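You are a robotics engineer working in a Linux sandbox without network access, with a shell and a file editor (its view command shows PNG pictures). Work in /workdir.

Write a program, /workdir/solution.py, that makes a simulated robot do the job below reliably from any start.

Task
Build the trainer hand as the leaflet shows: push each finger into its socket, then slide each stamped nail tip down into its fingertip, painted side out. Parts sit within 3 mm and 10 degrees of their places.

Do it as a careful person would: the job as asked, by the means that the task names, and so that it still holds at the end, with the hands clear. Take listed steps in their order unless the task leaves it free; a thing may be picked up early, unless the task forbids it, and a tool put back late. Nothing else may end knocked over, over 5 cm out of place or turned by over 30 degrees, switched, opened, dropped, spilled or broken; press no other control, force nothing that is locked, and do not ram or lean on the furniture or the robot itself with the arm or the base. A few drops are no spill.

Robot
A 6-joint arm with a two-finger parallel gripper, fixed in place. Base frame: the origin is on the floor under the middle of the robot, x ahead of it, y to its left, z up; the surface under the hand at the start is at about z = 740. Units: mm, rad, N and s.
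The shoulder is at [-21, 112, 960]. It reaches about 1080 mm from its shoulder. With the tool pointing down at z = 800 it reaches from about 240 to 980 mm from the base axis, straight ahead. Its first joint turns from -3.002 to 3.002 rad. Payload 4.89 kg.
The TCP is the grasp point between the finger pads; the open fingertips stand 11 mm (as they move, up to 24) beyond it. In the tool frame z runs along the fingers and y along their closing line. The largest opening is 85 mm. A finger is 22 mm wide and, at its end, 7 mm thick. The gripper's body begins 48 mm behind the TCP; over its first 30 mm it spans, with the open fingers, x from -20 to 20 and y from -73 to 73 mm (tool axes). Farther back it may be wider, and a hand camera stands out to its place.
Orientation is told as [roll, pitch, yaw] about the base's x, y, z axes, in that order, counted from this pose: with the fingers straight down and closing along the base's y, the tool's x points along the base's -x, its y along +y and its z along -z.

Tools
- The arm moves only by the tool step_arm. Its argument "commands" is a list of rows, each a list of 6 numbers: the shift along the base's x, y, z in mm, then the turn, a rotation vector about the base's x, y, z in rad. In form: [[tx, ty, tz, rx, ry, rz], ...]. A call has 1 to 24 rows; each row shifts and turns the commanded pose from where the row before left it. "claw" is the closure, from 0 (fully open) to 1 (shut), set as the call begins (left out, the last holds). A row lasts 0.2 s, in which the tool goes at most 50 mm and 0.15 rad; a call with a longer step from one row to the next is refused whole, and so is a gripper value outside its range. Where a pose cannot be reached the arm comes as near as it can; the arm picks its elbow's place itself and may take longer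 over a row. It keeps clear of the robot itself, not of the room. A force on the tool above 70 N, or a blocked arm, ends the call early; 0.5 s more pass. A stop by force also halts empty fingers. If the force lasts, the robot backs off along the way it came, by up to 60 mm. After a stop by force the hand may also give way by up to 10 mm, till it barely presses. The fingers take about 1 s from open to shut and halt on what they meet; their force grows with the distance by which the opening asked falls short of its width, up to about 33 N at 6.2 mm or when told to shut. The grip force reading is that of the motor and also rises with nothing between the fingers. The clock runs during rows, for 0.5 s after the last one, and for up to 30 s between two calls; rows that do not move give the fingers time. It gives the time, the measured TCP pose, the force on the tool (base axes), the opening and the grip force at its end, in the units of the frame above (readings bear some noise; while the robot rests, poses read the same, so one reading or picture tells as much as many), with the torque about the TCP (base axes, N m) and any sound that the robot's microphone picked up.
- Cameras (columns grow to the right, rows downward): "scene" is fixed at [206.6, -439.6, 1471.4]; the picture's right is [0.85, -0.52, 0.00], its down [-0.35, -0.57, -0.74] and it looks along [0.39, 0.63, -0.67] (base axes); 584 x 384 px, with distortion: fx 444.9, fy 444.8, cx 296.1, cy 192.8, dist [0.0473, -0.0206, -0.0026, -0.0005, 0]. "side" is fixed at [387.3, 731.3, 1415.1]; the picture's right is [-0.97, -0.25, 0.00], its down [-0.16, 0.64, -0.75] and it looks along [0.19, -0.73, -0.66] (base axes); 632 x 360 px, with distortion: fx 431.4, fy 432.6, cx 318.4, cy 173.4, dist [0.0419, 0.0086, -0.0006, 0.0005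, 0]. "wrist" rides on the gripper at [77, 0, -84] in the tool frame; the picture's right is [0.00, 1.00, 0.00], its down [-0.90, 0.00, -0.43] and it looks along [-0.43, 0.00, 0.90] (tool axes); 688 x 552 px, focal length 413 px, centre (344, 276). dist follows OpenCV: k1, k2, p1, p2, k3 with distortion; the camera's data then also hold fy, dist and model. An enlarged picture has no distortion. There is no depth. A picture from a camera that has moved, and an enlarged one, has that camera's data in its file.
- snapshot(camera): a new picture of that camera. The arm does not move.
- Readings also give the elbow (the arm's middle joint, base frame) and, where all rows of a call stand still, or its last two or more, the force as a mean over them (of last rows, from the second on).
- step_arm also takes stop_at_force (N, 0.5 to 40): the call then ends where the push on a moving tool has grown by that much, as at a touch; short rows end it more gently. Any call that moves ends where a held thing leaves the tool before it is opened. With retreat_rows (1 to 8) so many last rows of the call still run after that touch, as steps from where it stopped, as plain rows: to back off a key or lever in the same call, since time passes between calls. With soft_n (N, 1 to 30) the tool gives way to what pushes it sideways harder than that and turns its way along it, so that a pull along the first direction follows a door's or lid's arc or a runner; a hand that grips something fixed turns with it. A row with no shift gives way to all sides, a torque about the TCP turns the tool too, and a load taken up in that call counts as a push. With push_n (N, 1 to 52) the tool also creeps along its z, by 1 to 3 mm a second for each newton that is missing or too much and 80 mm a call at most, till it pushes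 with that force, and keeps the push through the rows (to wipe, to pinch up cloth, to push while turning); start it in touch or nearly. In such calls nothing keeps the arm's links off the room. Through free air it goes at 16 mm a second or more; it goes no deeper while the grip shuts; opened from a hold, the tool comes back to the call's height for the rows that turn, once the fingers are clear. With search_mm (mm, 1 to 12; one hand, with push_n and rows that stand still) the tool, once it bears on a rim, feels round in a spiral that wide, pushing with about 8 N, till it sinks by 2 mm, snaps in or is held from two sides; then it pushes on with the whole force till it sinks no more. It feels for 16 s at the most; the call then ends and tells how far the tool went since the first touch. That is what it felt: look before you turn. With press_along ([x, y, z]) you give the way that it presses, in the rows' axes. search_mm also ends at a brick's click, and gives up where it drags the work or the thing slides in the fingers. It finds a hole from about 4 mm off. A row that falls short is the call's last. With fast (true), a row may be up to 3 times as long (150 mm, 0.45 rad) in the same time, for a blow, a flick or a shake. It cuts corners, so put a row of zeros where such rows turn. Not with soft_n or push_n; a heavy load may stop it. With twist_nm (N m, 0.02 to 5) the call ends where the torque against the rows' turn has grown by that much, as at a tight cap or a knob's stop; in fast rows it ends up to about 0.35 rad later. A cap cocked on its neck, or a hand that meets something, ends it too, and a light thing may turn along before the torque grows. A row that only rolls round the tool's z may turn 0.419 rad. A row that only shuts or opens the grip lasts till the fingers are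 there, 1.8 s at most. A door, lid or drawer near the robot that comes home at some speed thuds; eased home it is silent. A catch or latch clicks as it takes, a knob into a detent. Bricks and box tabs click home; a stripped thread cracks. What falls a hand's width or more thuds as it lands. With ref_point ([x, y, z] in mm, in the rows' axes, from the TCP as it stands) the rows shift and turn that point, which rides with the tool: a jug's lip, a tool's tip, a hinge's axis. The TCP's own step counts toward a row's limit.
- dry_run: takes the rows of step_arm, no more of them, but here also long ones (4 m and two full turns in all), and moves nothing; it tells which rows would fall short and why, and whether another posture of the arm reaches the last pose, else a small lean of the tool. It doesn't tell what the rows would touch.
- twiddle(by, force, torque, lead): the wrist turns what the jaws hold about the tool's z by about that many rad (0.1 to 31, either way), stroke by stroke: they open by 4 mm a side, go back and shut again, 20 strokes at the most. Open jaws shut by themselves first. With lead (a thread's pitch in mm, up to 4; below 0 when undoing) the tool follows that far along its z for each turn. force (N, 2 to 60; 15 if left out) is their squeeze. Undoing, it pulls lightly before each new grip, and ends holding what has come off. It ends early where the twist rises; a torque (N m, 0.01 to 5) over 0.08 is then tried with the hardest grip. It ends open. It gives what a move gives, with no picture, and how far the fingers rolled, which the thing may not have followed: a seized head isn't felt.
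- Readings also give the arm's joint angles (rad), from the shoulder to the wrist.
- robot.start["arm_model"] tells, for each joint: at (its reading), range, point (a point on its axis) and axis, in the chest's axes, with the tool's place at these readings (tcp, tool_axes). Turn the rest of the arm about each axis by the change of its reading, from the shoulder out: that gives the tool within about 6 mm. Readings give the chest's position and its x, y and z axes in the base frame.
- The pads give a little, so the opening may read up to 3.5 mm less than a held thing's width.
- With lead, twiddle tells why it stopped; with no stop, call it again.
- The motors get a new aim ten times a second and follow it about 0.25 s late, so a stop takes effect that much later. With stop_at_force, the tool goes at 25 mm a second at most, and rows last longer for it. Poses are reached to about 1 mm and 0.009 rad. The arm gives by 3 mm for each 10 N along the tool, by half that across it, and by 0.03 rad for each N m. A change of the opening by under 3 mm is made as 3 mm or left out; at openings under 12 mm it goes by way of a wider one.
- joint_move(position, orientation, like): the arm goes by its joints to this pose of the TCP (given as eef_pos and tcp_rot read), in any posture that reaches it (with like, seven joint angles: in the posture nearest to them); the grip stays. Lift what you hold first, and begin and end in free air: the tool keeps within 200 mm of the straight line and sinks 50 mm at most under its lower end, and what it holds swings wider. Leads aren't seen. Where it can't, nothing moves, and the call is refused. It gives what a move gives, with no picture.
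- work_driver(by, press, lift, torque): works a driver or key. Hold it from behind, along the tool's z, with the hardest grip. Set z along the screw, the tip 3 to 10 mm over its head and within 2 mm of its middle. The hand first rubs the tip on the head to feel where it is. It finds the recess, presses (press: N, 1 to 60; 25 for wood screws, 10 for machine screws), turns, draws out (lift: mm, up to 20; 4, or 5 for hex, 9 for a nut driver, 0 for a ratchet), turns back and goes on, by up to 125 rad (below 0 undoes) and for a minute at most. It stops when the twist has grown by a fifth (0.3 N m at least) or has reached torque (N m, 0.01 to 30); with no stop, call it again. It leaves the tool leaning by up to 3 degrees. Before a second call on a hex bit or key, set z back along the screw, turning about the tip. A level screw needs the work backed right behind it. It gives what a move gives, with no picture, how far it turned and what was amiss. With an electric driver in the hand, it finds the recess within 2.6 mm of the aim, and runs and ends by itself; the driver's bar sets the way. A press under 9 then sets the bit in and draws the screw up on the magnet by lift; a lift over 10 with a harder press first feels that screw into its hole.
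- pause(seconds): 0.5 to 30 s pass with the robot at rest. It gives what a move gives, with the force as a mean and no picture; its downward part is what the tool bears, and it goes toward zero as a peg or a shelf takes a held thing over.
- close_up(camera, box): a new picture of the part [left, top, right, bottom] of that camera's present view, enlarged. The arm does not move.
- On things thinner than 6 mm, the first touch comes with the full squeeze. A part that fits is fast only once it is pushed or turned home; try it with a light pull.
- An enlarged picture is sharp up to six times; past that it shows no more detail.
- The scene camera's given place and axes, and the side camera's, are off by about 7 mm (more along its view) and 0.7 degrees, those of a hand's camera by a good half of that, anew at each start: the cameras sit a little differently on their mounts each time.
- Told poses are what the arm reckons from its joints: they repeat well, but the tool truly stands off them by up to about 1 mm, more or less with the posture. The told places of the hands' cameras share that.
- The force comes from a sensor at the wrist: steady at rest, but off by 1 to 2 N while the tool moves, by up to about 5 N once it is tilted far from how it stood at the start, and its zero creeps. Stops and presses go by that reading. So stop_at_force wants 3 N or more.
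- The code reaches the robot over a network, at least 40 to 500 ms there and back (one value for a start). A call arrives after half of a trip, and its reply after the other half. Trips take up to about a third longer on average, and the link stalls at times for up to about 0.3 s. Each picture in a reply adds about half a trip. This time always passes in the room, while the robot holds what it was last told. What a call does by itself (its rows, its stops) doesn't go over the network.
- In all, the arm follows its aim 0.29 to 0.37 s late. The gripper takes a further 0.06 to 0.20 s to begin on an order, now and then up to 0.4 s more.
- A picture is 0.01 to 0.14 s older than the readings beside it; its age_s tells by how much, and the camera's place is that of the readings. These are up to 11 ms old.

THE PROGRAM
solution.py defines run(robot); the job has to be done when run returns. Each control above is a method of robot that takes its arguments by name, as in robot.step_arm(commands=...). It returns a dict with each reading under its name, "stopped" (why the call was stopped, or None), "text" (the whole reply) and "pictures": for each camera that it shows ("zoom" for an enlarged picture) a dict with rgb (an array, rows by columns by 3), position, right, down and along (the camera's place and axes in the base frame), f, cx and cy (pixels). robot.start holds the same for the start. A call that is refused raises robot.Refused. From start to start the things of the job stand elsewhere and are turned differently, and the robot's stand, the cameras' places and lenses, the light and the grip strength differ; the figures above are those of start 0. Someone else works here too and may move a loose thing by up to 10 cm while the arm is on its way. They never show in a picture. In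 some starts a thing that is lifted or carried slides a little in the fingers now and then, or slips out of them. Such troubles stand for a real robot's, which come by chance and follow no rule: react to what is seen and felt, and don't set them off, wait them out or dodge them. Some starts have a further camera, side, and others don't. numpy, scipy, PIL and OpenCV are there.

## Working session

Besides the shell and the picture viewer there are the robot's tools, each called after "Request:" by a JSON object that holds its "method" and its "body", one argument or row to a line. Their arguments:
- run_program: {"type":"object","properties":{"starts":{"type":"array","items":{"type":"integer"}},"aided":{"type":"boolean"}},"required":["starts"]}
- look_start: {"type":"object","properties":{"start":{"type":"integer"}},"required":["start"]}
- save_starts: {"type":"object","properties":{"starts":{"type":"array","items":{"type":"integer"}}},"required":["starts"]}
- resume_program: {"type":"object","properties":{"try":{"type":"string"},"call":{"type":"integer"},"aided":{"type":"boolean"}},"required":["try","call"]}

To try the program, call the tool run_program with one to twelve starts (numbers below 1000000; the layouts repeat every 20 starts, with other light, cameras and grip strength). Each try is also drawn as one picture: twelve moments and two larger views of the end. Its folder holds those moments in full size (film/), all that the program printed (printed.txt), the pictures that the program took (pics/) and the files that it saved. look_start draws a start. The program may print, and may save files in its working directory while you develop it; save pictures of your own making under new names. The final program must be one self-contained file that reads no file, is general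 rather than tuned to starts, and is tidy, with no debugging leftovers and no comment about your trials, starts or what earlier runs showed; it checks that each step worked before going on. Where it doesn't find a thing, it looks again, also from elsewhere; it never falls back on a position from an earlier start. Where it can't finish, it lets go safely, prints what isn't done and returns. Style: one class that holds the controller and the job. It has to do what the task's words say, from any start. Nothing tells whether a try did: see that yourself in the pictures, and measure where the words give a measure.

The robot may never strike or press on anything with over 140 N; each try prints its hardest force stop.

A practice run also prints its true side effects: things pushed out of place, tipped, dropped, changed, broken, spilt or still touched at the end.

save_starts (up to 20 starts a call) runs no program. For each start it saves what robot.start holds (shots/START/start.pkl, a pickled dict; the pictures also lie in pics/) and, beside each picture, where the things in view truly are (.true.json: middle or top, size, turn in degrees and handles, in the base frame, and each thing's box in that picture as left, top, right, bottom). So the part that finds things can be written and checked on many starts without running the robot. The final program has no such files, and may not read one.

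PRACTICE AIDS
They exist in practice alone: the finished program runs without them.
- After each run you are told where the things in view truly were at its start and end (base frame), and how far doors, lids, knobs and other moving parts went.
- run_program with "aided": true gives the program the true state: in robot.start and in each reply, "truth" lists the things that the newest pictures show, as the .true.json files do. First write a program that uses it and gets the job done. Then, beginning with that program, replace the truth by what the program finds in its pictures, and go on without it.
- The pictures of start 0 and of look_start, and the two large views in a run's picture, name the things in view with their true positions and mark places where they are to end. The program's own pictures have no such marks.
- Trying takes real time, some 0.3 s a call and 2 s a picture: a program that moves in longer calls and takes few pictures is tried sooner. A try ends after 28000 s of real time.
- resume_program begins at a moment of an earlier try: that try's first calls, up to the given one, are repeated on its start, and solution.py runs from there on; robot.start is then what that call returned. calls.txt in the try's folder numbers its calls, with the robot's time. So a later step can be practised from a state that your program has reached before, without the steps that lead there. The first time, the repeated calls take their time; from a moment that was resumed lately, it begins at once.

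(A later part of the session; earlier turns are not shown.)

Request:
{"method": "run_program", "body": {
  "starts": [2400,2401,2402,2403,2404,2405,2406,2407,2408,2409,2410,2411]
}}

```text
start 2400: the program ran to its end; ended at 601 s after 290 calls; force stops 0; side effects: none; picture: runs/066_start2400/film.png
truly, at the start (base frame, mm): trainer long finger middle [575.0, 364.0, 798.0], turned -76.0 degrees; trainer thumb middle [531.0, 339.0, 758.0], turned -51.0 degrees; trainer medium finger middle [575.0, 280.0, 791.0], turned -112.0 degrees; trainer little finger middle [575.0, 238.0, 784.0], turned -82.0 degrees; trainer medium finger middle [575.0, 196.0, 791.0], turned -65.0 degrees; blue swirl nail tip middle [573.0, -31.0, 765.0], turned -90.0 degrees; white snowflake nail tip middle [573.0, -73.0, 765.0], turned -90.0 degrees; blue swirl nail tip middle [573.0, -115.0, 765.0], turned -90.0 degrees; teal penguin nail tip middle [573.0, -157.0, 765.0], turned -90.0 degrees; blue swirl nail tip middle [573.0, -199.0, 765.0], turned -90.0 degrees
truly, at the end (base frame, mm): trainer long finger middle [596.0, 88.0, 882.0], turned -90.0 degrees; trainer thumb middle [596.0, 145.0, 829.0], turned -90.0 degrees; trainer medium finger middle [596.0, 63.0, 875.0], turned -90.0 degrees; trainer little finger middle [596.0, 37.0, 868.0], turned -90.0 degrees; trainer medium finger middle [595.0, 114.0, 875.0], turned -90.0 degrees; blue swirl nail tip middle [590.0, 114.0, 920.0], turned -91.0 degrees; white snowflake nail tip middle [590.0, 62.0, 920.0], turned -90.0 degrees; blue swirl nail tip middle [590.0, 88.0, 934.0], turned -90.0 degrees; teal penguin nail tip middle [590.0, 145.0, 862.0], turned -90.0 degrees; blue swirl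 nail tip middle [590.0, 36.0, 906.0], turned -90.0 degrees; trainer palm middle [595.0, 81.0, 798.0], turned -90.0 degrees; blue parts board middle [595.0, 80.0, 752.0], turned -90.0 degrees; trainer hand leaflet middle [862.0, 113.0, 873.0], turned -80.0 degrees

start 2401: the program ran to its end; ended at 569 s after 288 calls; force stops 0; side effects: none; picture: runs/066_start2401/film.png
truly, at the start (base frame, mm): trainer long finger middle [625.0, 314.0, 798.0], turned -76.0 degrees; trainer thumb middle [705.0, 307.0, 758.0], turned -74.0 degrees; trainer medium finger middle [625.0, 230.0, 791.0], turned -112.0 degrees; trainer little finger middle [625.0, 188.0, 784.0], turned -82.0 degrees; trainer medium finger middle [625.0, 146.0, 791.0], turned -65.0 degrees; blue swirl nail tip middle [623.0, -81.0, 765.0], turned -90.0 degrees; white snowflake nail tip middle [623.0, -123.0, 765.0], turned -90.0 degrees; blue swirl nail tip middle [623.0, -165.0, 765.0], turned -90.0 degrees; teal penguin nail tip middle [623.0, -207.0, 765.0], turned -90.0 degrees; blue swirl nail tip middle [623.0, -249.0, 765.0], turned -90.0 degrees
truly, at the end (base frame, mm): trainer long finger middle [645.0, 38.0, 882.0], turned -90.0 degrees; trainer thumb middle [645.0, 94.0, 829.0], turned -90.0 degrees; trainer medium finger middle [645.0, 12.0, 875.0], turned -90.0 degrees; trainer little finger middle [645.0, -14.0, 868.0], turned -90.0 degrees; trainer medium finger middle [645.0, 63.0, 875.0], turned -90.0 degrees; blue swirl nail tip middle [640.0, 63.0, 920.0], turned -90.0 degrees; white snowflake nail tip middle [640.0, 11.0, 920.0], turned -90.0 degrees; blue swirl nail tip middle [640.0, 38.0, 934.0], turned -90.0 degrees; teal penguin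 nail tip middle [640.0, 94.0, 862.0], turned -90.0 degrees; blue swirl nail tip middle [640.0, -14.0, 906.0], turned -90.0 degrees; trainer palm middle [645.0, 31.0, 798.0], turned -90.0 degrees; blue parts board middle [645.0, 30.0, 752.0], turned -90.0 degrees

start 2402: the program ran to its end; ended at 553 s after 271 calls; force stops 0; side effects: none; picture: runs/066_start2402/film.png
truly, at the start (base frame, mm): trainer long finger middle [575.0, 414.0, 798.0], turned -76.0 degrees; trainer thumb middle [519.0, 344.0, 758.0], turned -134.0 degrees; trainer medium finger middle [575.0, 330.0, 791.0], turned -112.0 degrees; trainer little finger middle [575.0, 288.0, 784.0], turned -82.0 degrees; trainer medium finger middle [575.0, 246.0, 791.0], turned -65.0 degrees; blue swirl nail tip middle [573.0, 19.0, 765.0], turned -90.0 degrees; white snowflake nail tip middle [573.0, -23.0, 765.0], turned -90.0 degrees; blue swirl nail tip middle [573.0, -65.0, 765.0], turned -90.0 degrees; teal penguin nail tip middle [573.0, -107.0, 765.0], turned -90.0 degrees; blue swirl nail tip middle [573.0, -149.0, 765.0], turned -90.0 degrees; trainer palm middle [595.0, 131.0, 798.0], turned -90.0 degrees; blue parts board middle [595.0, 130.0, 752.0], turned -90.0 degrees; trainer hand leaflet middle [863.0, 82.0, 873.0], turned -102.0 degrees
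truly, at the end (base frame, mm): trainer long finger middle [595.0, 138.0, 882.0], turned -90.0 degrees; trainer thumb middle [595.0, 194.0, 829.0], turned -90.0 degrees; trainer medium finger middle [595.0, 112.0, 875.0], turned -89.0 degrees; trainer little finger middle [595.0, 86.0, 868.0], turned -90.0 degrees; trainer medium finger middle [595.0, 163.0, 875.0], turned -90.0 degrees; blue swirl nail tip middle [590.0, 163.0, 920.0], turned -90.0 degrees; white snowflake nail tip middle [590.0, 112.0, 920.0], turned -89.0 degrees; blue swirl nail tip middle [589.0, 138.0, 934.0], turned -90.0 degrees; teal penguin nail tip middle [590.0, 194.0, 862.0], turned -90.0 degrees; blue swirl nail tip middle [590.0, 86.0, 906.0], turned -89.0 degrees; trainer palm middle [595.0, 131.0, 798.0], turned -90.0 degrees; blue parts board middle [595.0, 130.0, 752.0], turned -90.0 degrees; trainer hand leaflet middle [863.0, 82.0, 873.0], turned -102.0 degrees

start 2403: the program ran to its end; ended at 638 s after 292 calls; force stops 0; side effects: none; picture: runs/066_start2403/film.png
truly, at the start (base frame, mm): trainer long finger middle [575.0, 464.0, 798.0], turned -76.0 degrees; trainer thumb middle [615.0, 440.0, 758.0], turned -162.0 degrees; trainer medium finger middle [575.0, 380.0, 791.0], turned -112.0 degrees; trainer little finger middle [575.0, 338.0, 784.0], turned -82.0 degrees; trainer medium finger middle [575.0, 296.0, 791.0], turned -65.0 degrees; blue swirl nail tip middle [573.0, 69.0, 765.0], turned -90.0 degrees; white snowflake nail tip middle [573.0, 27.0, 765.0], turned -90.0 degrees; blue swirl nail tip middle [573.0, -15.0, 765.0], turned -90.0 degrees; teal penguin nail tip middle [573.0, -57.0, 765.0], turned -90.0 degrees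; blue swirl nail tip middle [573.0, -99.0, 765.0], turned -90.0 degrees; trainer palm middle [595.0, 181.0, 798.0], turned -90.0 degrees; blue parts board middle [595.0, 180.0, 752.0], turned -90.0 degrees; trainer hand leaflet middle [877.0, 197.0, 873.0], turned -98.0 degrees
truly, at the end (base frame, mm): trainer long finger middle [596.0, 188.0, 882.0], turned -90.0 degrees; trainer thumb middle [596.0, 244.0, 829.0], turned -90.0 degrees; trainer medium finger middle [596.0, 162.0, 875.0], turned -90.0 degrees; trainer little finger middle [595.0, 137.0, 868.0], turned -90.0 degrees; trainer medium finger middle [596.0, 214.0, 875.0], turned -90.0 degrees; blue swirl nail tip middle [590.0, 213.0, 920.0], turned -90.0 degrees; white snowflake nail tip middle [590.0, 162.0, 920.0], turned -90.0 degrees; blue swirl nail tip middle [590.0, 188.0, 934.0], turned -89.0 degrees; teal penguin nail tip middle [590.0, 244.0, 862.0], turned -90.0 degrees; blue swirl nail tip middle [590.0, 137.0, 906.0], turned -90.0 degrees; trainer palm middle [595.0, 181.0, 798.0], turned -90.0 degrees; blue parts board middle [595.0, 180.0, 752.0], turned -90.0 degrees; trainer hand leaflet middle [877.0, 197.0, 873.0], turned -98.0 degrees

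start 2404: the program ran to its end; ended at 625 s after 291 calls; force stops 0; side effects: none; picture: runs/066_start2404/film.png
truly, at the start (base frame, mm): trainer long finger middle [575.0, 314.0, 798.0], turned -76.0 degrees; trainer thumb middle [515.0, 190.0, 758.0], turned 28.0 degrees; trainer medium finger middle [575.0, 230.0, 791.0], turned -112.0 degrees; trainer little finger middle [575.0, 188.0, 784.0], turned -82.0 degrees; trainer medium finger middle [575.0, 146.0, 791.0], turned -65.0 degrees; blue swirl nail tip middle [573.0, -81.0, 765.0], turned -90.0 degrees; white snowflake nail tip middle [573.0, -123.0, 765.0], turned -90.0 degrees; blue swirl nail tip middle [573.0, -165.0, 765.0], turned -90.0 degrees; teal penguin nail tip middle [573.0, -207.0, 765.0], turned -90.0 degrees; blue swirl nail tip middle [573.0, -249.0, 765.0], turned -90.0 degrees
truly, at the end (base frame, mm): trainer long finger middle [595.0, 38.0, 882.0], turned -90.0 degrees; trainer thumb middle [596.0, 94.0, 829.0], turned -90.0 degrees; trainer medium finger middle [595.0, 12.0, 875.0], turned -90.0 degrees; trainer little finger middle [596.0, -14.0, 868.0], turned -90.0 degrees; trainer medium finger middle [595.0, 64.0, 875.0], turned -90.0 degrees; blue swirl nail tip middle [590.0, 63.0, 920.0], turned -90.0 degrees; white snowflake nail tip middle [590.0, 12.0, 920.0], turned -90.0 degrees; blue swirl nail tip middle [590.0, 37.0, 934.0], turned -90.0 degrees; teal penguin nail tip middle [590.0, 95.0, 862.0], turned -91.0 degrees; blue swirl nail tip middle [590.0, -14.0, 906.0], turned -90.0 degrees; trainer palm middle [595.0, 31.0, 798.0], turned -90.0 degrees; blue parts board middle [595.0, 30.0, 752.0], turned -90.0 degrees

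start 2405: the program ran to its end; ended at 637 s after 288 calls; force stops 0; side effects: none; picture: runs/066_start2405/film.png
truly, at the start (base frame, mm): trainer long finger middle [625.0, 364.0, 798.0], turned -76.0 degrees; trainer thumb middle [714.0, 306.0, 758.0], turned 136.0 degrees; trainer medium finger middle [625.0, 280.0, 791.0], turned -112.0 degrees; trainer little finger middle [625.0, 238.0, 784.0], turned -82.0 degrees; trainer medium finger middle [625.0, 196.0, 791.0], turned -65.0 degrees; blue swirl nail tip middle [623.0, -31.0, 765.0], turned -90.0 degrees; white snowflake nail tip middle [623.0, -73.0, 765.0], turned -90.0 degrees; blue swirl nail tip middle [623.0, -115.0, 765.0], turned -90.0 degrees; teal penguin nail tip middle [623.0, -157.0, 765.0], turned -90.0 degrees; blue swirl nail tip middle [623.0, -199.0, 765.0], turned -90.0 degrees; trainer palm middle [645.0, 81.0, 798.0], turned -90.0 degrees; blue parts board middle [645.0, 80.0, 752.0], turned -90.0 degrees
truly, at the end (base frame, mm): trainer long finger middle [645.0, 87.0, 882.0], turned -90.0 degrees; trainer thumb middle [646.0, 144.0, 829.0], turned -90.0 degrees; trainer medium finger middle [645.0, 62.0, 875.0], turned -90.0 degrees; trainer little finger middle [645.0, 36.0, 868.0], turned -90.0 degrees; trainer medium finger middle [646.0, 114.0, 875.0], turned -90.0 degrees; blue swirl nail tip middle [640.0, 114.0, 920.0], turned -90.0 degrees; white snowflake nail tip middle [640.0, 62.0, 920.0], turned -90.0 degrees; blue swirl nail tip middle [640.0, 87.0, 934.0], turned -90.0 degrees; teal penguin nail tip middle [641.0, 143.0, 862.0], turned -90.0 degrees; blue swirl nail tip middle [640.0, 36.0, 906.0], turned -90.0 degrees;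 trainer palm middle [645.0, 81.0, 798.0], turned -90.0 degrees; blue parts board middle [645.0, 80.0, 752.0], turned -90.0 degrees

start 2406: the program ran to its end; ended at 774 s after 388 calls; force stops 0; side effects: none; picture: runs/066_start2406/film.png
truly, at the start (base frame, mm): trainer long finger middle [725.0, 364.0, 798.0], turned -76.0 degrees; trainer thumb middle [685.0, 344.0, 758.0], turned -31.0 degrees; trainer medium finger middle [725.0, 280.0, 791.0], turned -112.0 degrees; trainer little finger middle [725.0, 238.0, 784.0], turned -82.0 degrees; trainer medium finger middle [725.0, 196.0, 791.0], turned -65.0 degrees; blue swirl nail tip middle [723.0, -31.0, 765.0], turned -90.0 degrees; white snowflake nail tip middle [723.0, -73.0, 765.0], turned -90.0 degrees; blue swirl nail tip middle [723.0, -115.0, 765.0], turned -90.0 degrees; teal penguin nail tip middle [723.0, -157.0, 765.0], turned -90.0 degrees; blue swirl nail tip middle [723.0, -199.0, 765.0], turned -90.0 degrees
truly, at the end (base frame, mm): trainer long finger middle [745.0, 103.0, 882.0], turned -91.0 degrees; trainer thumb middle [746.0, 158.0, 829.0], turned -90.0 degrees; trainer medium finger middle [745.0, 77.0, 875.0], turned -90.0 degrees; trainer little finger middle [745.0, 51.0, 868.0], turned -90.0 degrees; trainer medium finger middle [746.0, 128.0, 875.0], turned -90.0 degrees; blue swirl nail tip middle [740.0, 128.0, 920.0], turned -90.0 degrees; white snowflake nail tip middle [740.0, 77.0, 920.0], turned -91.0 degrees; blue swirl nail tip middle [740.0, 51.0, 906.0], turned -90.0 degrees; teal penguin nail tip middle [740.0, 158.0, 862.0], turned -91.0 degrees; blue swirl nail tip middle [740.0, 103.0, 934.0], turned -91.0 degrees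; trainer palm middle [745.0, 95.0, 798.0], turned -90.0 degrees; blue parts board middle [745.0, 80.0, 752.0], turned -90.0 degrees; trainer hand leaflet middle [1012.0, 146.0, 873.0], turned -92.0 degrees
Setback: the blue swirl nail tip slipped out of the jaws
Setback: the blue swirl nail tip slipped out of the jaws

start 2407: the program ran to its end; ended at 522 s after 268 calls; force stops 0; side effects: none; picture: runs/066_start2407/film.png
truly, at the start (base frame, mm): trainer long finger middle [725.0, 364.0, 798.0], turned -76.0 degrees; trainer thumb middle [815.0, 432.0, 750.0], turned 74.0 degrees; trainer medium finger middle [725.0, 280.0, 791.0], turned -112.0 degrees; trainer little finger middle [725.0, 238.0, 784.0], turned -82.0 degrees; trainer medium finger middle [725.0, 196.0, 791.0], turned -65.0 degrees; blue swirl nail tip middle [723.0, -31.0, 765.0], turned -90.0 degrees; white snowflake nail tip middle [723.0, -73.0, 765.0], turned -90.0 degrees; blue swirl nail tip middle [723.0, -115.0, 765.0], turned -90.0 degrees; teal penguin nail tip middle [723.0, -157.0, 765.0], turned -90.0 degrees; blue swirl nail tip middle [723.0, -199.0, 765.0], turned -90.0 degrees
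truly, at the end (base frame, mm): trainer long finger middle [745.0, 88.0, 882.0], turned -90.0 degrees; trainer thumb middle [745.0, 144.0, 829.0], turned -89.0 degrees; trainer medium finger middle [745.0, 62.0, 875.0], turned -90.0 degrees; trainer little finger middle [745.0, 37.0, 868.0], turned -90.0 degrees; trainer medium finger middle [745.0, 114.0, 875.0], turned -90.0 degrees; blue swirl nail tip middle [740.0, 114.0, 920.0], turned -90.0 degrees; white snowflake nail tip middle [739.0, 62.0, 920.0], turned -90.0 degrees; blue swirl nail tip middle [739.0, 88.0, 934.0], turned -89.0 degrees; teal penguin nail tip middle [739.0, 144.0, 862.0], turned -89.0 degrees; blue swirl nail tip middle [739.0, 37.0, 906.0], turned -90.0 degrees; trainer palm middle [745.0, 81.0, 798.0], turned -90.0 degrees; blue parts board middle [745.0, 80.0, 752.0], turned -90.0 degrees

start 2408: the program ran to its end; ended at 611 s after 295 calls; force stops 0; side effects: none; picture: runs/066_start2408/film.png
truly, at the start (base frame, mm): trainer long finger middle [725.0, 264.0, 798.0], turned -76.0 degrees; trainer thumb middle [787.0, 259.0, 758.0], turned -61.0 degrees; trainer medium finger middle [725.0, 180.0, 791.0], turned -112.0 degrees; trainer little finger middle [725.0, 138.0, 784.0], turned -82.0 degrees; trainer medium finger middle [725.0, 96.0, 791.0], turned -65.0 degrees; blue swirl nail tip middle [723.0, -131.0, 765.0], turned -90.0 degrees; white snowflake nail tip middle [723.0, -173.0, 765.0], turned -90.0 degrees; blue swirl nail tip middle [723.0, -215.0, 765.0], turned -90.0 degrees; teal penguin nail tip middle [723.0, -257.0, 765.0], turned -90.0 degrees; blue swirl nail tip middle [723.0, -299.0, 765.0], turned -90.0 degrees
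truly, at the end (base frame, mm): trainer long finger middle [745.0, -12.0, 882.0], turned -90.0 degrees; trainer thumb middle [746.0, 44.0, 829.0], turned -90.0 degrees; trainer medium finger middle [745.0, -38.0, 875.0], turned -90.0 degrees; trainer little finger middle [745.0, -63.0, 868.0], turned -90.0 degrees; trainer medium finger middle [745.0, 14.0, 875.0], turned -90.0 degrees; blue swirl nail tip middle [739.0, 14.0, 920.0], turned -90.0 degrees; white snowflake nail tip middle [740.0, -38.0, 920.0], turned -90.0 degrees; blue swirl nail tip middle [740.0, -13.0, 934.0], turned -90.0 degrees; teal penguin nail tip middle [740.0, 43.0, 862.0], turned -90.0 degrees; blue swirl nail tip middle [740.0, -64.0, 906.0], turned -91.0 degrees; trainer palm middle [745.0, -19.0, 798.0], turned -90.0 degrees; blue parts board middle [745.0, -20.0, 752.0], turned -90.0 degrees

start 2409: the program ran to its end; ended at 650 s after 310 calls; force stops 0; side effects: none; picture: runs/066_start2409/film.png
truly, at the start (base frame, mm): trainer long finger middle [625.0, 264.0, 798.0], turned -76.0 degrees; trainer thumb middle [580.0, 194.0, 758.0], turned 171.0 degrees; trainer medium finger middle [625.0, 180.0, 791.0], turned -112.0 degrees; trainer little finger middle [625.0, 138.0, 784.0], turned -82.0 degrees; trainer medium finger middle [625.0, 96.0, 791.0], turned -65.0 degrees; blue swirl nail tip middle [623.0, -131.0, 765.0], turned -90.0 degrees; white snowflake nail tip middle [623.0, -173.0, 765.0], turned -90.0 degrees; blue swirl nail tip middle [623.0, -215.0, 765.0], turned -90.0 degrees; teal penguin nail tip middle [623.0, -257.0, 765.0], turned -90.0 degrees; blue swirl nail tip middle [623.0, -299.0, 765.0], turned -90.0 degrees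; trainer palm middle [645.0, -19.0, 798.0], turned -90.0 degrees; blue parts board middle [645.0, -20.0, 752.0], turned -90.0 degrees
truly, at the end (base frame, mm): trainer long finger middle [645.0, -13.0, 882.0], turned -90.0 degrees; trainer thumb middle [646.0, 44.0, 829.0], turned -90.0 degrees; trainer medium finger middle [646.0, -38.0, 875.0], turned -90.0 degrees; trainer little finger middle [646.0, -63.0, 868.0], turned -90.0 degrees; trainer medium finger middle [646.0, 13.0, 875.0], turned -90.0 degrees; blue swirl nail tip middle [640.0, 13.0, 920.0], turned -90.0 degrees; white snowflake nail tip middle [640.0, -38.0, 920.0], turned -90.0 degrees; blue swirl nail tip middle [640.0, -12.0, 934.0], turned -90.0 degrees; teal penguin nail tip middle [640.0, 44.0, 862.0], turned -90.0 degrees; blue swirl nail tip middle [640.0, -63.0, 906.0], turned -90.0 degrees; trainer palm middle [645.0, -19.0, 798.0], turned -90.0 degrees; blue parts board middle [645.0, -20.0, 752.0], turned -90.0 degrees
Setback: the teal penguin nail tip slipped out of the jaws

start 2410: the program ran to its end; ended at 527 s after 269 calls; force stops 0; side effects: none; picture: runs/066_start2410/film.png
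truly, at the start (base frame, mm): trainer long finger middle [575.0, 364.0, 798.0], turned -76.0 degrees; trainer thumb middle [655.0, 324.0, 758.0], turned 160.0 degrees; trainer medium finger middle [575.0, 280.0, 791.0], turned -112.0 degrees; trainer little finger middle [575.0, 238.0, 784.0], turned -82.0 degrees; trainer medium finger middle [575.0, 196.0, 791.0], turned -65.0 degrees; blue swirl nail tip middle [573.0, -31.0, 765.0], turned -90.0 degrees; white snowflake nail tip middle [573.0, -73.0, 765.0], turned -90.0 degrees; blue swirl nail tip middle [573.0, -115.0, 765.0], turned -90.0 degrees; teal penguin nail tip middle [573.0, -157.0, 765.0], turned -90.0 degrees; blue swirl nail tip middle [573.0, -199.0, 765.0], turned -90.0 degrees; trainer palm middle [595.0, 81.0, 798.0], turned -90.0 degrees; blue parts board middle [595.0, 80.0, 752.0], turned -90.0 degrees; trainer hand leaflet middle [876.0, -25.0, 873.0], turned -101.0 degrees
truly, at the end (base frame, mm): trainer long finger middle [596.0, 88.0, 882.0], turned -90.0 degrees; trainer thumb middle [596.0, 144.0, 829.0], turned -90.0 degrees; trainer medium finger middle [595.0, 62.0, 875.0], turned -90.0 degrees; trainer little finger middle [596.0, 37.0, 868.0], turned -90.0 degrees; trainer medium finger middle [595.0, 114.0, 875.0], turned -90.0 degrees; blue swirl nail tip middle [590.0, 113.0, 920.0], turned -90.0 degrees; white snowflake nail tip middle [589.0, 62.0, 920.0], turned -90.0 degrees; blue swirl nail tip middle [590.0, 88.0, 934.0], turned -91.0 degrees; teal penguin nail tip middle [590.0, 145.0, 862.0], turned -90.0 degrees; blue swirl nail tip middle [590.0, 37.0, 906.0], turned -89.0 degrees; trainer palm middle [595.0, 81.0, 798.0], turned -90.0 degrees; blue parts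 board middle [595.0, 80.0, 752.0], turned -90.0 degrees

start 2411: the program ran to its end; ended at 608 s after 291 calls; force stops 0; side effects: none; picture: runs/066_start2411/film.png
truly, at the start (base frame, mm): trainer long finger middle [525.0, 414.0, 798.0], turned -76.0 degrees; trainer thumb middle [563.0, 485.0, 750.0], turned -106.0 degrees; trainer medium finger middle [525.0, 330.0, 791.0], turned -112.0 degrees; trainer little finger middle [525.0, 288.0, 784.0], turned -82.0 degrees; trainer medium finger middle [525.0, 246.0, 791.0], turned -65.0 degrees; blue swirl nail tip middle [523.0, 19.0, 765.0], turned -90.0 degrees; white snowflake nail tip middle [523.0, -23.0, 765.0], turned -90.0 degrees; blue swirl nail tip middle [523.0, -65.0, 765.0], turned -90.0 degrees; teal penguin nail tip middle [523.0, -107.0, 765.0], turned -90.0 degrees; blue swirl nail tip middle [523.0, -149.0, 765.0], turned -90.0 degrees; trainer palm middle [545.0, 131.0, 798.0], turned -90.0 degrees; blue parts board middle [545.0, 130.0, 752.0], turned -90.0 degrees
truly, at the end (base frame, mm): trainer long finger middle [545.0, 137.0, 882.0], turned -90.0 degrees; trainer thumb middle [546.0, 194.0, 829.0], turned -90.0 degrees; trainer medium finger middle [545.0, 112.0, 875.0], turned -90.0 degrees; trainer little finger middle [546.0, 86.0, 868.0], turned -90.0 degrees; trainer medium finger middle [545.0, 163.0, 875.0], turned -90.0 degrees; blue swirl nail tip middle [540.0, 163.0, 920.0], turned -90.0 degrees; white snowflake nail tip middle [540.0, 111.0, 920.0], turned -90.0 degrees; blue swirl nail tip middle [540.0, 137.0, 934.0], turned -90.0 degrees; teal penguin nail tip middle [540.0, 194.0, 862.0], turned -90.0 degrees; blue swirl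 nail tip middle [540.0, 86.0, 906.0], turned -90.0 degrees; trainer palm middle [545.0, 131.0, 798.0], turned -90.0 degrees; blue parts board middle [545.0, 130.0, 752.0], turned -90.0 degrees; trainer hand leaflet middle [812.0, 131.0, 873.0], turned -75.0 degrees
```

View /workdir/runs/066_start2406/film.png

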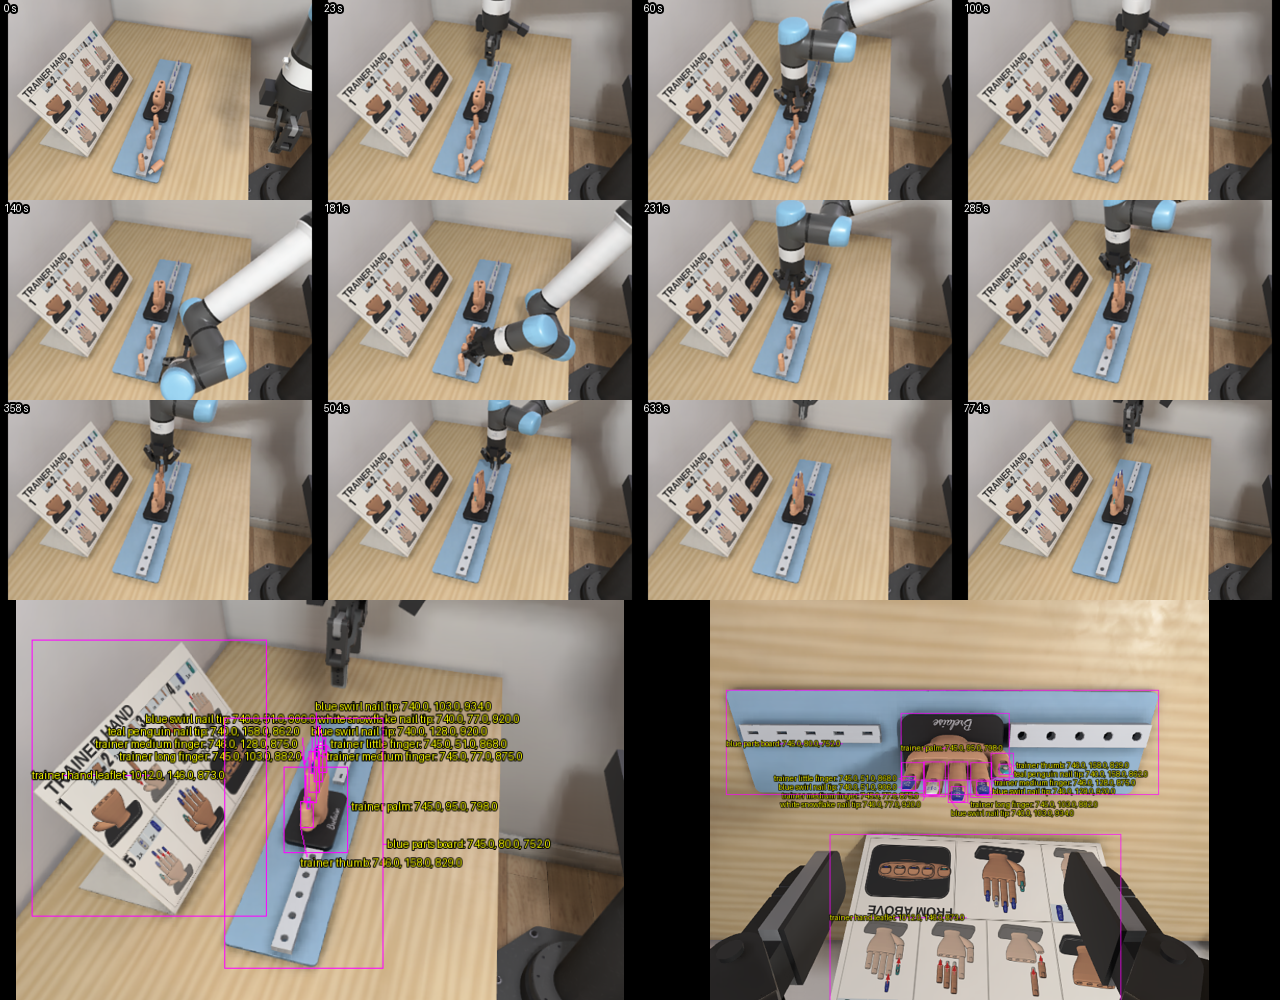

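```bash
cd /workdir && cp solution.py w/final_066.py; cat runs/066_start2406/printed.txt
```

```text
Setback: the blue swirl nail tip slipped out of the jaws
Setback: the blue swirl nail tip slipped out of the jaws
```

Request:
{"method": "run_program", "body": {
  "starts": [2412,2413,2414,2415,2416,2417,2418,2419,681203,681208,681215,681217]
}}

```text
start 2412: the program ran to its end; ended at 585 s after 292 calls; force stops 0; side effects: none; picture: runs/067_start2412/film.png
truly, at the start (base frame, mm): trainer long finger middle [625.0, 414.0, 798.0], turned -76.0 degrees; trainer thumb middle [704.0, 422.0, 758.0], turned 146.0 degrees; trainer medium finger middle [625.0, 330.0, 791.0], turned -112.0 degrees; trainer little finger middle [625.0, 288.0, 784.0], turned -82.0 degrees; trainer medium finger middle [625.0, 246.0, 791.0], turned -65.0 degrees; blue swirl nail tip middle [623.0, 19.0, 765.0], turned -90.0 degrees; white snowflake nail tip middle [623.0, -23.0, 765.0], turned -90.0 degrees; blue swirl nail tip middle [623.0, -65.0, 765.0], turned -90.0 degrees; teal penguin nail tip middle [623.0, -107.0, 765.0], turned -90.0 degrees; blue swirl nail tip middle [623.0, -149.0, 765.0], turned -90.0 degrees; trainer palm middle [645.0, 131.0, 798.0], turned -90.0 degrees; blue parts board middle [645.0, 130.0, 752.0], turned -90.0 degrees; trainer hand leaflet middle [928.0, 160.0, 873.0], turned -95.0 degrees
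truly, at the end (base frame, mm): trainer long finger middle [646.0, 138.0, 882.0], turned -90.0 degrees; trainer thumb middle [646.0, 194.0, 829.0], turned -90.0 degrees; trainer medium finger middle [645.0, 113.0, 875.0], turned -90.0 degrees; trainer little finger middle [646.0, 87.0, 868.0], turned -90.0 degrees; trainer medium finger middle [646.0, 164.0, 875.0], turned -90.0 degrees; blue swirl nail tip middle [641.0, 163.0, 920.0], turned -91.0 degrees; white snowflake nail tip middle [640.0, 112.0, 920.0], turned -90.0 degrees; blue swirl nail tip middle [640.0, 138.0, 934.0], turned -90.0 degrees; teal penguin nail tip middle [640.0, 194.0, 862.0], turned -90.0 degrees; blue swirl nail tip middle [640.0, 86.0, 906.0], turned -89.0 degrees; trainer palm middle [645.0, 131.0, 798.0], turned -90.0 degrees; blue parts board middle [645.0, 130.0, 752.0], turned -90.0 degrees; trainer hand leaflet middle [928.0, 160.0, 873.0], turned -95.0 degrees

start 2413: the program ran to its end; ended at 589 s after 296 calls; force stops 0; side effects: none; picture: runs/067_start2413/film.png
truly, at the start (base frame, mm): trainer long finger middle [725.0, 264.0, 798.0], turned -76.0 degrees; trainer thumb middle [681.0, 184.0, 758.0], turned 27.0 degrees; trainer medium finger middle [725.0, 180.0, 791.0], turned -112.0 degrees; trainer little finger middle [725.0, 138.0, 784.0], turned -82.0 degrees; trainer medium finger middle [725.0, 96.0, 791.0], turned -65.0 degrees; blue swirl nail tip middle [723.0, -131.0, 765.0], turned -90.0 degrees; white snowflake nail tip middle [723.0, -173.0, 765.0], turned -90.0 degrees; blue swirl nail tip middle [723.0, -215.0, 765.0], turned -90.0 degrees; teal penguin nail tip middle [723.0, -257.0, 765.0], turned -90.0 degrees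; blue swirl nail tip middle [723.0, -299.0, 765.0], turned -90.0 degrees; trainer palm middle [745.0, -19.0, 798.0], turned -90.0 degrees
truly, at the end (base frame, mm): trainer long finger middle [745.0, -12.0, 882.0], turned -91.0 degrees; trainer thumb middle [745.0, 44.0, 829.0], turned -90.0 degrees; trainer medium finger middle [745.0, -38.0, 875.0], turned -90.0 degrees; trainer little finger middle [746.0, -64.0, 868.0], turned -90.0 degrees; trainer medium finger middle [746.0, 14.0, 875.0], turned -90.0 degrees; blue swirl nail tip middle [740.0, 13.0, 920.0], turned -90.0 degrees; white snowflake nail tip middle [740.0, -38.0, 920.0], turned -90.0 degrees; blue swirl nail tip middle [740.0, -12.0, 934.0], turned -91.0 degrees; teal penguin nail tip middle [740.0, 44.0, 862.0], turned -90.0 degrees; blue swirl nail tip middle [740.0, -64.0, 906.0], turned -90.0 degrees; trainer palm middle [745.0, -19.0, 798.0], turned -90.0 degrees; blue parts board middle [745.0, -20.0, 752.0], turned -90.0 degrees; trainer hand leaflet middle [1018.0, -84.0, 873.0], turned -101.0 degrees

start 2414: the program ran to its end; ended at 582 s after 288 calls; force stops 0; side effects: none; picture: runs/067_start2414/film.png
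truly, at the start (base frame, mm): trainer long finger middle [575.0, 364.0, 798.0], turned -76.0 degrees; trainer thumb middle [503.0, 297.0, 750.0], turned 0.0 degrees; trainer medium finger middle [575.0, 280.0, 791.0], turned -112.0 degrees; trainer little finger middle [575.0, 238.0, 784.0], turned -82.0 degrees; trainer medium finger middle [575.0, 196.0, 791.0], turned -65.0 degrees; blue swirl nail tip middle [573.0, -31.0, 765.0], turned -90.0 degrees; white snowflake nail tip middle [573.0, -73.0, 765.0], turned -90.0 degrees; blue swirl nail tip middle [573.0, -115.0, 765.0], turned -90.0 degrees; teal penguin nail tip middle [573.0, -157.0, 765.0], turned -90.0 degrees; blue swirl nail tip middle [573.0, -199.0, 765.0], turned -90.0 degrees; trainer palm middle [595.0, 81.0, 798.0], turned -90.0 degrees; blue parts board middle [595.0, 80.0, 752.0], turned -90.0 degrees
truly, at the end (base frame, mm): trainer long finger middle [595.0, 88.0, 882.0], turned -90.0 degrees; trainer thumb middle [596.0, 144.0, 829.0], turned -90.0 degrees; trainer medium finger middle [595.0, 63.0, 875.0], turned -90.0 degrees; trainer little finger middle [595.0, 37.0, 868.0], turned -90.0 degrees; trainer medium finger middle [596.0, 114.0, 875.0], turned -90.0 degrees; blue swirl nail tip middle [590.0, 114.0, 920.0], turned -90.0 degrees; white snowflake nail tip middle [589.0, 62.0, 920.0], turned -90.0 degrees; blue swirl nail tip middle [590.0, 88.0, 934.0], turned -90.0 degrees; teal penguin nail tip middle [590.0, 145.0, 862.0], turned -90.0 degrees; blue swirl nail tip middle [590.0, 37.0, 906.0], turned -90.0 degrees; trainer palm middle [595.0, 81.0, 798.0], turned -90.0 degrees; blue parts board middle [595.0, 80.0, 752.0], turned -90.0 degrees; trainer hand leaflet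 middle [882.0, 102.0, 873.0], turned -81.0 degrees

start 2415: the program ran to its end; ended at 597 s after 292 calls; force stops 0; side effects: none; picture: runs/067_start2415/film.png
truly, at the start (base frame, mm): trainer long finger middle [625.0, 364.0, 798.0], turned -76.0 degrees; trainer thumb middle [670.0, 335.0, 758.0], turned -155.0 degrees; trainer medium finger middle [625.0, 280.0, 791.0], turned -112.0 degrees; trainer little finger middle [625.0, 238.0, 784.0], turned -82.0 degrees; trainer medium finger middle [625.0, 196.0, 791.0], turned -65.0 degrees; blue swirl nail tip middle [623.0, -31.0, 765.0], turned -90.0 degrees; white snowflake nail tip middle [623.0, -73.0, 765.0], turned -90.0 degrees; blue swirl nail tip middle [623.0, -115.0, 765.0], turned -90.0 degrees; teal penguin nail tip middle [623.0, -157.0, 765.0], turned -90.0 degrees; blue swirl nail tip middle [623.0, -199.0, 765.0], turned -90.0 degrees; trainer palm middle [645.0, 81.0, 798.0], turned -90.0 degrees; blue parts board middle [645.0, 80.0, 752.0], turned -90.0 degrees
truly, at the end (base frame, mm): trainer long finger middle [645.0, 88.0, 882.0], turned -90.0 degrees; trainer thumb middle [646.0, 144.0, 829.0], turned -90.0 degrees; trainer medium finger middle [645.0, 63.0, 875.0], turned -91.0 degrees; trainer little finger middle [645.0, 37.0, 868.0], turned -90.0 degrees; trainer medium finger middle [646.0, 114.0, 875.0], turned -90.0 degrees; blue swirl nail tip middle [640.0, 113.0, 920.0], turned -90.0 degrees; white snowflake nail tip middle [640.0, 63.0, 920.0], turned -91.0 degrees; blue swirl nail tip middle [639.0, 88.0, 934.0], turned -90.0 degrees; teal penguin nail tip middle [640.0, 144.0, 862.0], turned -90.0 degrees; blue swirl nail tip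 middle [640.0, 36.0, 906.0], turned -89.0 degrees; trainer palm middle [645.0, 81.0, 798.0], turned -90.0 degrees; blue parts board middle [645.0, 80.0, 752.0], turned -90.0 degrees

start 2416: the program ran to its end; ended at 950 s after 428 calls; force stops 0; side effects: none; picture: runs/067_start2416/film.png
truly, at the start (base frame, mm): trainer long finger middle [625.0, 364.0, 798.0], turned -76.0 degrees; trainer thumb middle [690.0, 320.0, 758.0], turned 27.0 degrees; trainer medium finger middle [625.0, 280.0, 791.0], turned -112.0 degrees; trainer little finger middle [625.0, 238.0, 784.0], turned -82.0 degrees; trainer medium finger middle [625.0, 196.0, 791.0], turned -65.0 degrees; blue swirl nail tip middle [623.0, -31.0, 765.0], turned -90.0 degrees; white snowflake nail tip middle [623.0, -73.0, 765.0], turned -90.0 degrees; blue swirl nail tip middle [623.0, -115.0, 765.0], turned -90.0 degrees; teal penguin nail tip middle [623.0, -157.0, 765.0], turned -90.0 degrees; blue swirl nail tip middle [623.0, -199.0, 765.0], turned -90.0 degrees; trainer palm middle [645.0, 81.0, 798.0], turned -90.0 degrees; blue parts board middle [645.0, 80.0, 752.0], turned -90.0 degrees
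truly, at the end (base frame, mm): trainer long finger middle [645.0, 88.0, 882.0], turned -90.0 degrees; trainer thumb middle [646.0, 144.0, 829.0], turned -90.0 degrees; trainer medium finger middle [645.0, 62.0, 875.0], turned -89.0 degrees; trainer little finger middle [646.0, 36.0, 868.0], turned -90.0 degrees; trainer medium finger middle [646.0, 113.0, 875.0], turned -90.0 degrees; blue swirl nail tip middle [640.0, 113.0, 920.0], turned -90.0 degrees; white snowflake nail tip middle [639.0, 62.0, 920.0], turned -90.0 degrees; blue swirl nail tip middle [640.0, 87.0, 934.0], turned -91.0 degrees; teal penguin nail tip middle [640.0, 144.0, 862.0], turned -90.0 degrees; blue swirl nail tip middle [640.0, 36.0, 906.0], turned -90.0 degrees; trainer palm middle [645.0, 81.0, 798.0], turned -90.0 degrees; blue parts board middle [645.0, 80.0, 752.0], turned -90.0 degrees
Setback: the blue swirl nail tip slipped out of the jaws
Setback: the blue swirl nail tip slipped out of the jaws
Setback: the blue swirl nail tip is not where it was put

start 2417: the program ran to its end; ended at 593 s after 288 calls; force stops 0; side effects: none; picture: runs/067_start2417/film.png
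truly, at the start (base frame, mm): trainer long finger middle [575.0, 314.0, 798.0], turned -76.0 degrees; trainer thumb middle [617.0, 336.0, 758.0], turned -137.0 degrees; trainer medium finger middle [575.0, 230.0, 791.0], turned -112.0 degrees; trainer little finger middle [575.0, 188.0, 784.0], turned -82.0 degrees; trainer medium finger middle [575.0, 146.0, 791.0], turned -65.0 degrees; blue swirl nail tip middle [573.0, -81.0, 765.0], turned -90.0 degrees; white snowflake nail tip middle [573.0, -123.0, 765.0], turned -90.0 degrees; blue swirl nail tip middle [573.0, -165.0, 765.0], turned -90.0 degrees; teal penguin nail tip middle [573.0, -207.0, 765.0], turned -90.0 degrees; blue swirl nail tip middle [573.0, -249.0, 765.0], turned -90.0 degrees; trainer palm middle [595.0, 31.0, 798.0], turned -90.0 degrees
truly, at the end (base frame, mm): trainer long finger middle [596.0, 38.0, 882.0], turned -90.0 degrees; trainer thumb middle [596.0, 94.0, 829.0], turned -90.0 degrees; trainer medium finger middle [596.0, 12.0, 875.0], turned -90.0 degrees; trainer little finger middle [596.0, -13.0, 868.0], turned -90.0 degrees; trainer medium finger middle [596.0, 63.0, 875.0], turned -90.0 degrees; blue swirl nail tip middle [590.0, 63.0, 920.0], turned -89.0 degrees; white snowflake nail tip middle [590.0, 12.0, 920.0], turned -90.0 degrees; blue swirl nail tip middle [590.0, 39.0, 934.0], turned -90.0 degrees; teal penguin nail tip middle [590.0, 94.0, 862.0], turned -90.0 degrees; blue swirl nail tip middle [590.0, -14.0, 906.0], turned -90.0 degrees; trainer palm middle [595.0, 31.0, 798.0], turned -90.0 degrees; blue parts board middle [595.0, 30.0, 752.0], turned -90.0 degrees

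start 2418: the program ran to its end; ended at 590 s after 290 calls; force stops 0; side effects: none; picture: runs/067_start2418/film.png
truly, at the start (base frame, mm): trainer long finger middle [725.0, 364.0, 798.0], turned -76.0 degrees; trainer thumb middle [806.0, 334.0, 758.0], turned 137.0 degrees; trainer medium finger middle [725.0, 280.0, 791.0], turned -112.0 degrees; trainer little finger middle [725.0, 238.0, 784.0], turned -82.0 degrees; trainer medium finger middle [725.0, 196.0, 791.0], turned -65.0 degrees; blue swirl nail tip middle [723.0, -31.0, 765.0], turned -90.0 degrees; white snowflake nail tip middle [723.0, -73.0, 765.0], turned -90.0 degrees; blue swirl nail tip middle [723.0, -115.0, 765.0], turned -90.0 degrees; teal penguin nail tip middle [723.0, -157.0, 765.0], turned -90.0 degrees; blue swirl nail tip middle [723.0, -199.0, 765.0], turned -90.0 degrees
truly, at the end (base frame, mm): trainer long finger middle [745.0, 88.0, 882.0], turned -90.0 degrees; trainer thumb middle [745.0, 144.0, 829.0], turned -90.0 degrees; trainer medium finger middle [745.0, 62.0, 875.0], turned -90.0 degrees; trainer little finger middle [745.0, 36.0, 868.0], turned -90.0 degrees; trainer medium finger middle [745.0, 114.0, 875.0], turned -90.0 degrees; blue swirl nail tip middle [739.0, 113.0, 920.0], turned -89.0 degrees; white snowflake nail tip middle [739.0, 62.0, 920.0], turned -90.0 degrees; blue swirl nail tip middle [739.0, 87.0, 934.0], turned -89.0 degrees; teal penguin nail tip middle [740.0, 144.0, 862.0], turned -90.0 degrees; blue swirl nail tip middle [740.0, 36.0, 906.0], turned -90.0 degrees; trainer palm middle [745.0, 81.0, 798.0], turned -90.0 degrees; blue parts board middle [745.0, 80.0, 752.0], turned -90.0 degrees

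start 2419: the program ran to its end; ended at 565 s after 290 calls; force stops 0; side effects: none; picture: runs/067_start2419/film.png
truly, at the start (base frame, mm): trainer long finger middle [575.0, 264.0, 798.0], turned -76.0 degrees; trainer thumb middle [516.0, 96.0, 758.0], turned 160.0 degrees; trainer medium finger middle [575.0, 180.0, 791.0], turned -112.0 degrees; trainer little finger middle [575.0, 138.0, 784.0], turned -82.0 degrees; trainer medium finger middle [575.0, 96.0, 791.0], turned -65.0 degrees; blue swirl nail tip middle [573.0, -131.0, 765.0], turned -90.0 degrees; white snowflake nail tip middle [573.0, -173.0, 765.0], turned -90.0 degrees; blue swirl nail tip middle [573.0, -215.0, 765.0], turned -90.0 degrees; teal penguin nail tip middle [573.0, -257.0, 765.0], turned -90.0 degrees; blue swirl nail tip middle [573.0, -299.0, 765.0], turned -90.0 degrees; trainer palm middle [595.0, -19.0, 798.0], turned -90.0 degrees; blue parts board middle [595.0, -20.0, 752.0], turned -90.0 degrees; trainer hand leaflet middle [896.0, -12.0, 873.0], turned -85.0 degrees
truly, at the end (base frame, mm): trainer long finger middle [595.0, -12.0, 882.0], turned -90.0 degrees; trainer thumb middle [595.0, 44.0, 829.0], turned -90.0 degrees; trainer medium finger middle [595.0, -38.0, 875.0], turned -90.0 degrees; trainer little finger middle [595.0, -64.0, 868.0], turned -90.0 degrees; trainer medium finger middle [595.0, 14.0, 875.0], turned -90.0 degrees; blue swirl nail tip middle [590.0, 14.0, 920.0], turned -89.0 degrees; white snowflake nail tip middle [589.0, -38.0, 920.0], turned -90.0 degrees; blue swirl nail tip middle [589.0, -12.0, 934.0], turned -90.0 degrees; teal penguin nail tip middle [589.0, 44.0, 862.0], turned -90.0 degrees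; blue swirl nail tip middle [590.0, -64.0, 906.0], turned -90.0 degrees; trainer palm middle [595.0, -19.0, 798.0], turned -90.0 degrees; blue parts board middle [595.0, -20.0, 752.0], turned -90.0 degrees

start 681203: the program ran to its end; ended at 586 s after 305 calls; force stops 0; side effects: none; picture: runs/067_start681203/film.png
truly, at the start (base frame, mm): trainer long finger middle [575.0, 464.0, 798.0], turned -76.0 degrees; trainer thumb middle [615.0, 440.0, 758.0], turned -162.0 degrees; trainer medium finger middle [575.0, 380.0, 791.0], turned -112.0 degrees; trainer little finger middle [575.0, 338.0, 784.0], turned -82.0 degrees; trainer medium finger middle [575.0, 296.0, 791.0], turned -65.0 degrees; blue swirl nail tip middle [573.0, 69.0, 765.0], turned -90.0 degrees; white snowflake nail tip middle [573.0, 27.0, 765.0], turned -90.0 degrees; blue swirl nail tip middle [573.0, -15.0, 765.0], turned -90.0 degrees; teal penguin nail tip middle [573.0, -57.0, 765.0], turned -90.0 degrees; blue swirl nail tip middle [573.0, -99.0, 765.0], turned -90.0 degrees; trainer palm middle [595.0, 181.0, 798.0], turned -90.0 degrees; blue parts board middle [595.0, 180.0, 752.0], turned -90.0 degrees
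truly, at the end (base frame, mm): trainer long finger middle [595.0, 188.0, 882.0], turned -90.0 degrees; trainer thumb middle [595.0, 244.0, 829.0], turned -90.0 degrees; trainer medium finger middle [595.0, 162.0, 875.0], turned -90.0 degrees; trainer little finger middle [595.0, 136.0, 868.0], turned -90.0 degrees; trainer medium finger middle [595.0, 214.0, 875.0], turned -90.0 degrees; blue swirl nail tip middle [590.0, 214.0, 920.0], turned -90.0 degrees; white snowflake nail tip middle [589.0, 162.0, 920.0], turned -89.0 degrees; blue swirl nail tip middle [590.0, 188.0, 934.0], turned -90.0 degrees; teal penguin nail tip middle [589.0, 244.0, 862.0], turned -89.0 degrees; blue swirl nail tip middle [590.0, 136.0, 906.0], turned -90.0 degrees; trainer palm middle [595.0, 181.0, 798.0], turned -90.0 degrees; blue parts board middle [595.0, 180.0, 752.0], turned -90.0 degrees; trainer hand leaflet middle [877.0, 197.0, 873.0], turned -98.0 degrees
Setback: the blue swirl nail tip slipped out of the jaws

start 681208: the program ran to its end; ended at 574 s after 290 calls; force stops 0; side effects: none; picture: runs/067_start681208/film.png
truly, at the start (base frame, mm): trainer long finger middle [725.0, 264.0, 798.0], turned -76.0 degrees; trainer thumb middle [787.0, 259.0, 758.0], turned -61.0 degrees; trainer medium finger middle [725.0, 180.0, 791.0], turned -112.0 degrees; trainer little finger middle [725.0, 138.0, 784.0], turned -82.0 degrees; trainer medium finger middle [725.0, 96.0, 791.0], turned -65.0 degrees; blue swirl nail tip middle [723.0, -131.0, 765.0], turned -90.0 degrees; white snowflake nail tip middle [723.0, -173.0, 765.0], turned -90.0 degrees; blue swirl nail tip middle [723.0, -215.0, 765.0], turned -90.0 degrees; teal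 penguin nail tip middle [723.0, -257.0, 765.0], turned -90.0 degrees; blue swirl nail tip middle [723.0, -299.0, 765.0], turned -90.0 degrees
truly, at the end (base frame, mm): trainer long finger middle [745.0, -12.0, 882.0], turned -90.0 degrees; trainer thumb middle [746.0, 44.0, 829.0], turned -90.0 degrees; trainer medium finger middle [745.0, -38.0, 875.0], turned -90.0 degrees; trainer little finger middle [745.0, -63.0, 868.0], turned -90.0 degrees; trainer medium finger middle [746.0, 14.0, 875.0], turned -89.0 degrees; blue swirl nail tip middle [740.0, 13.0, 920.0], turned -89.0 degrees; white snowflake nail tip middle [740.0, -38.0, 920.0], turned -90.0 degrees; blue swirl nail tip middle [740.0, -12.0, 934.0], turned -90.0 degrees; teal penguin nail tip middle [740.0, 45.0, 862.0], turned -90.0 degrees; blue swirl nail tip middle [740.0, -63.0, 906.0], turned -90.0 degrees; trainer palm middle [745.0, -19.0, 798.0], turned -90.0 degrees; blue parts board middle [745.0, -20.0, 752.0], turned -90.0 degrees

start 681215: the program ran to its end; ended at 631 s after 289 calls; force stops 0; side effects: none; picture: runs/067_start681215/film.png
truly, at the start (base frame, mm): trainer long finger middle [625.0, 364.0, 798.0], turned -76.0 degrees; trainer thumb middle [670.0, 335.0, 758.0], turned -155.0 degrees; trainer medium finger middle [625.0, 280.0, 791.0], turned -112.0 degrees; trainer little finger middle [625.0, 238.0, 784.0], turned -82.0 degrees; trainer medium finger middle [625.0, 196.0, 791.0], turned -65.0 degrees; blue swirl nail tip middle [623.0, -31.0, 765.0], turned -90.0 degrees; white snowflake nail tip middle [623.0, -73.0, 765.0], turned -90.0 degrees; blue swirl nail tip middle [623.0, -115.0, 765.0], turned -90.0 degrees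; teal penguin nail tip middle [623.0, -157.0, 765.0], turned -90.0 degrees; blue swirl nail tip middle [623.0, -199.0, 765.0], turned -90.0 degrees
truly, at the end (base frame, mm): trainer long finger middle [646.0, 88.0, 882.0], turned -90.0 degrees; trainer thumb middle [646.0, 144.0, 829.0], turned -90.0 degrees; trainer medium finger middle [645.0, 63.0, 875.0], turned -91.0 degrees; trainer little finger middle [645.0, 36.0, 868.0], turned -90.0 degrees; trainer medium finger middle [646.0, 114.0, 875.0], turned -90.0 degrees; blue swirl nail tip middle [640.0, 113.0, 920.0], turned -90.0 degrees; white snowflake nail tip middle [640.0, 63.0, 920.0], turned -92.0 degrees; blue swirl nail tip middle [640.0, 88.0, 934.0], turned -90.0 degrees; teal penguin nail tip middle [640.0, 144.0, 862.0], turned -90.0 degrees; blue swirl nail tip middle [640.0, 36.0, 906.0], turned -90.0 degrees; trainer palm middle [645.0, 81.0, 798.0], turned -90.0 degrees; blue parts board middle [645.0, 80.0, 752.0], turned -90.0 degrees

start 681217: the program ran to its end; ended at 548 s after 291 calls; force stops 0; side effects: none; picture: runs/067_start681217/film.png
truly, at the start (base frame, mm): trainer long finger middle [575.0, 314.0, 798.0], turned -76.0 degrees; trainer thumb middle [617.0, 336.0, 758.0], turned -137.0 degrees; trainer medium finger middle [575.0, 230.0, 791.0], turned -112.0 degrees; trainer little finger middle [575.0, 188.0, 784.0], turned -82.0 degrees; trainer medium finger middle [575.0, 146.0, 791.0], turned -65.0 degrees; blue swirl nail tip middle [573.0, -81.0, 765.0], turned -90.0 degrees; white snowflake nail tip middle [573.0, -123.0, 765.0], turned -90.0 degrees; blue swirl nail tip middle [573.0, -165.0, 765.0], turned -90.0 degrees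; teal penguin nail tip middle [573.0, -207.0, 765.0], turned -90.0 degrees; blue swirl nail tip middle [573.0, -249.0, 765.0], turned -90.0 degrees; trainer palm middle [595.0, 31.0, 798.0], turned -90.0 degrees; blue parts board middle [595.0, 30.0, 752.0], turned -90.0 degrees
truly, at the end (base frame, mm): trainer long finger middle [596.0, 38.0, 882.0], turned -90.0 degrees; trainer thumb middle [595.0, 94.0, 829.0], turned -90.0 degrees; trainer medium finger middle [595.0, 12.0, 875.0], turned -90.0 degrees; trainer little finger middle [595.0, -13.0, 868.0], turned -90.0 degrees; trainer medium finger middle [595.0, 64.0, 875.0], turned -90.0 degrees; blue swirl nail tip middle [589.0, 63.0, 920.0], turned -90.0 degrees; white snowflake nail tip middle [589.0, 12.0, 920.0], turned -90.0 degrees; blue swirl nail tip middle [590.0, 38.0, 934.0], turned -90.0 degrees; teal penguin nail tip middle [590.0, 94.0, 862.0], turned -90.0 degrees; blue swirl nail tip middle [590.0, -14.0, 906.0], turned -90.0 degrees; trainer palm middle [595.0, 31.0, 798.0], turned -90.0 degrees; blue parts board middle [595.0, 30.0, 752.0], turned -90.0 degrees
```

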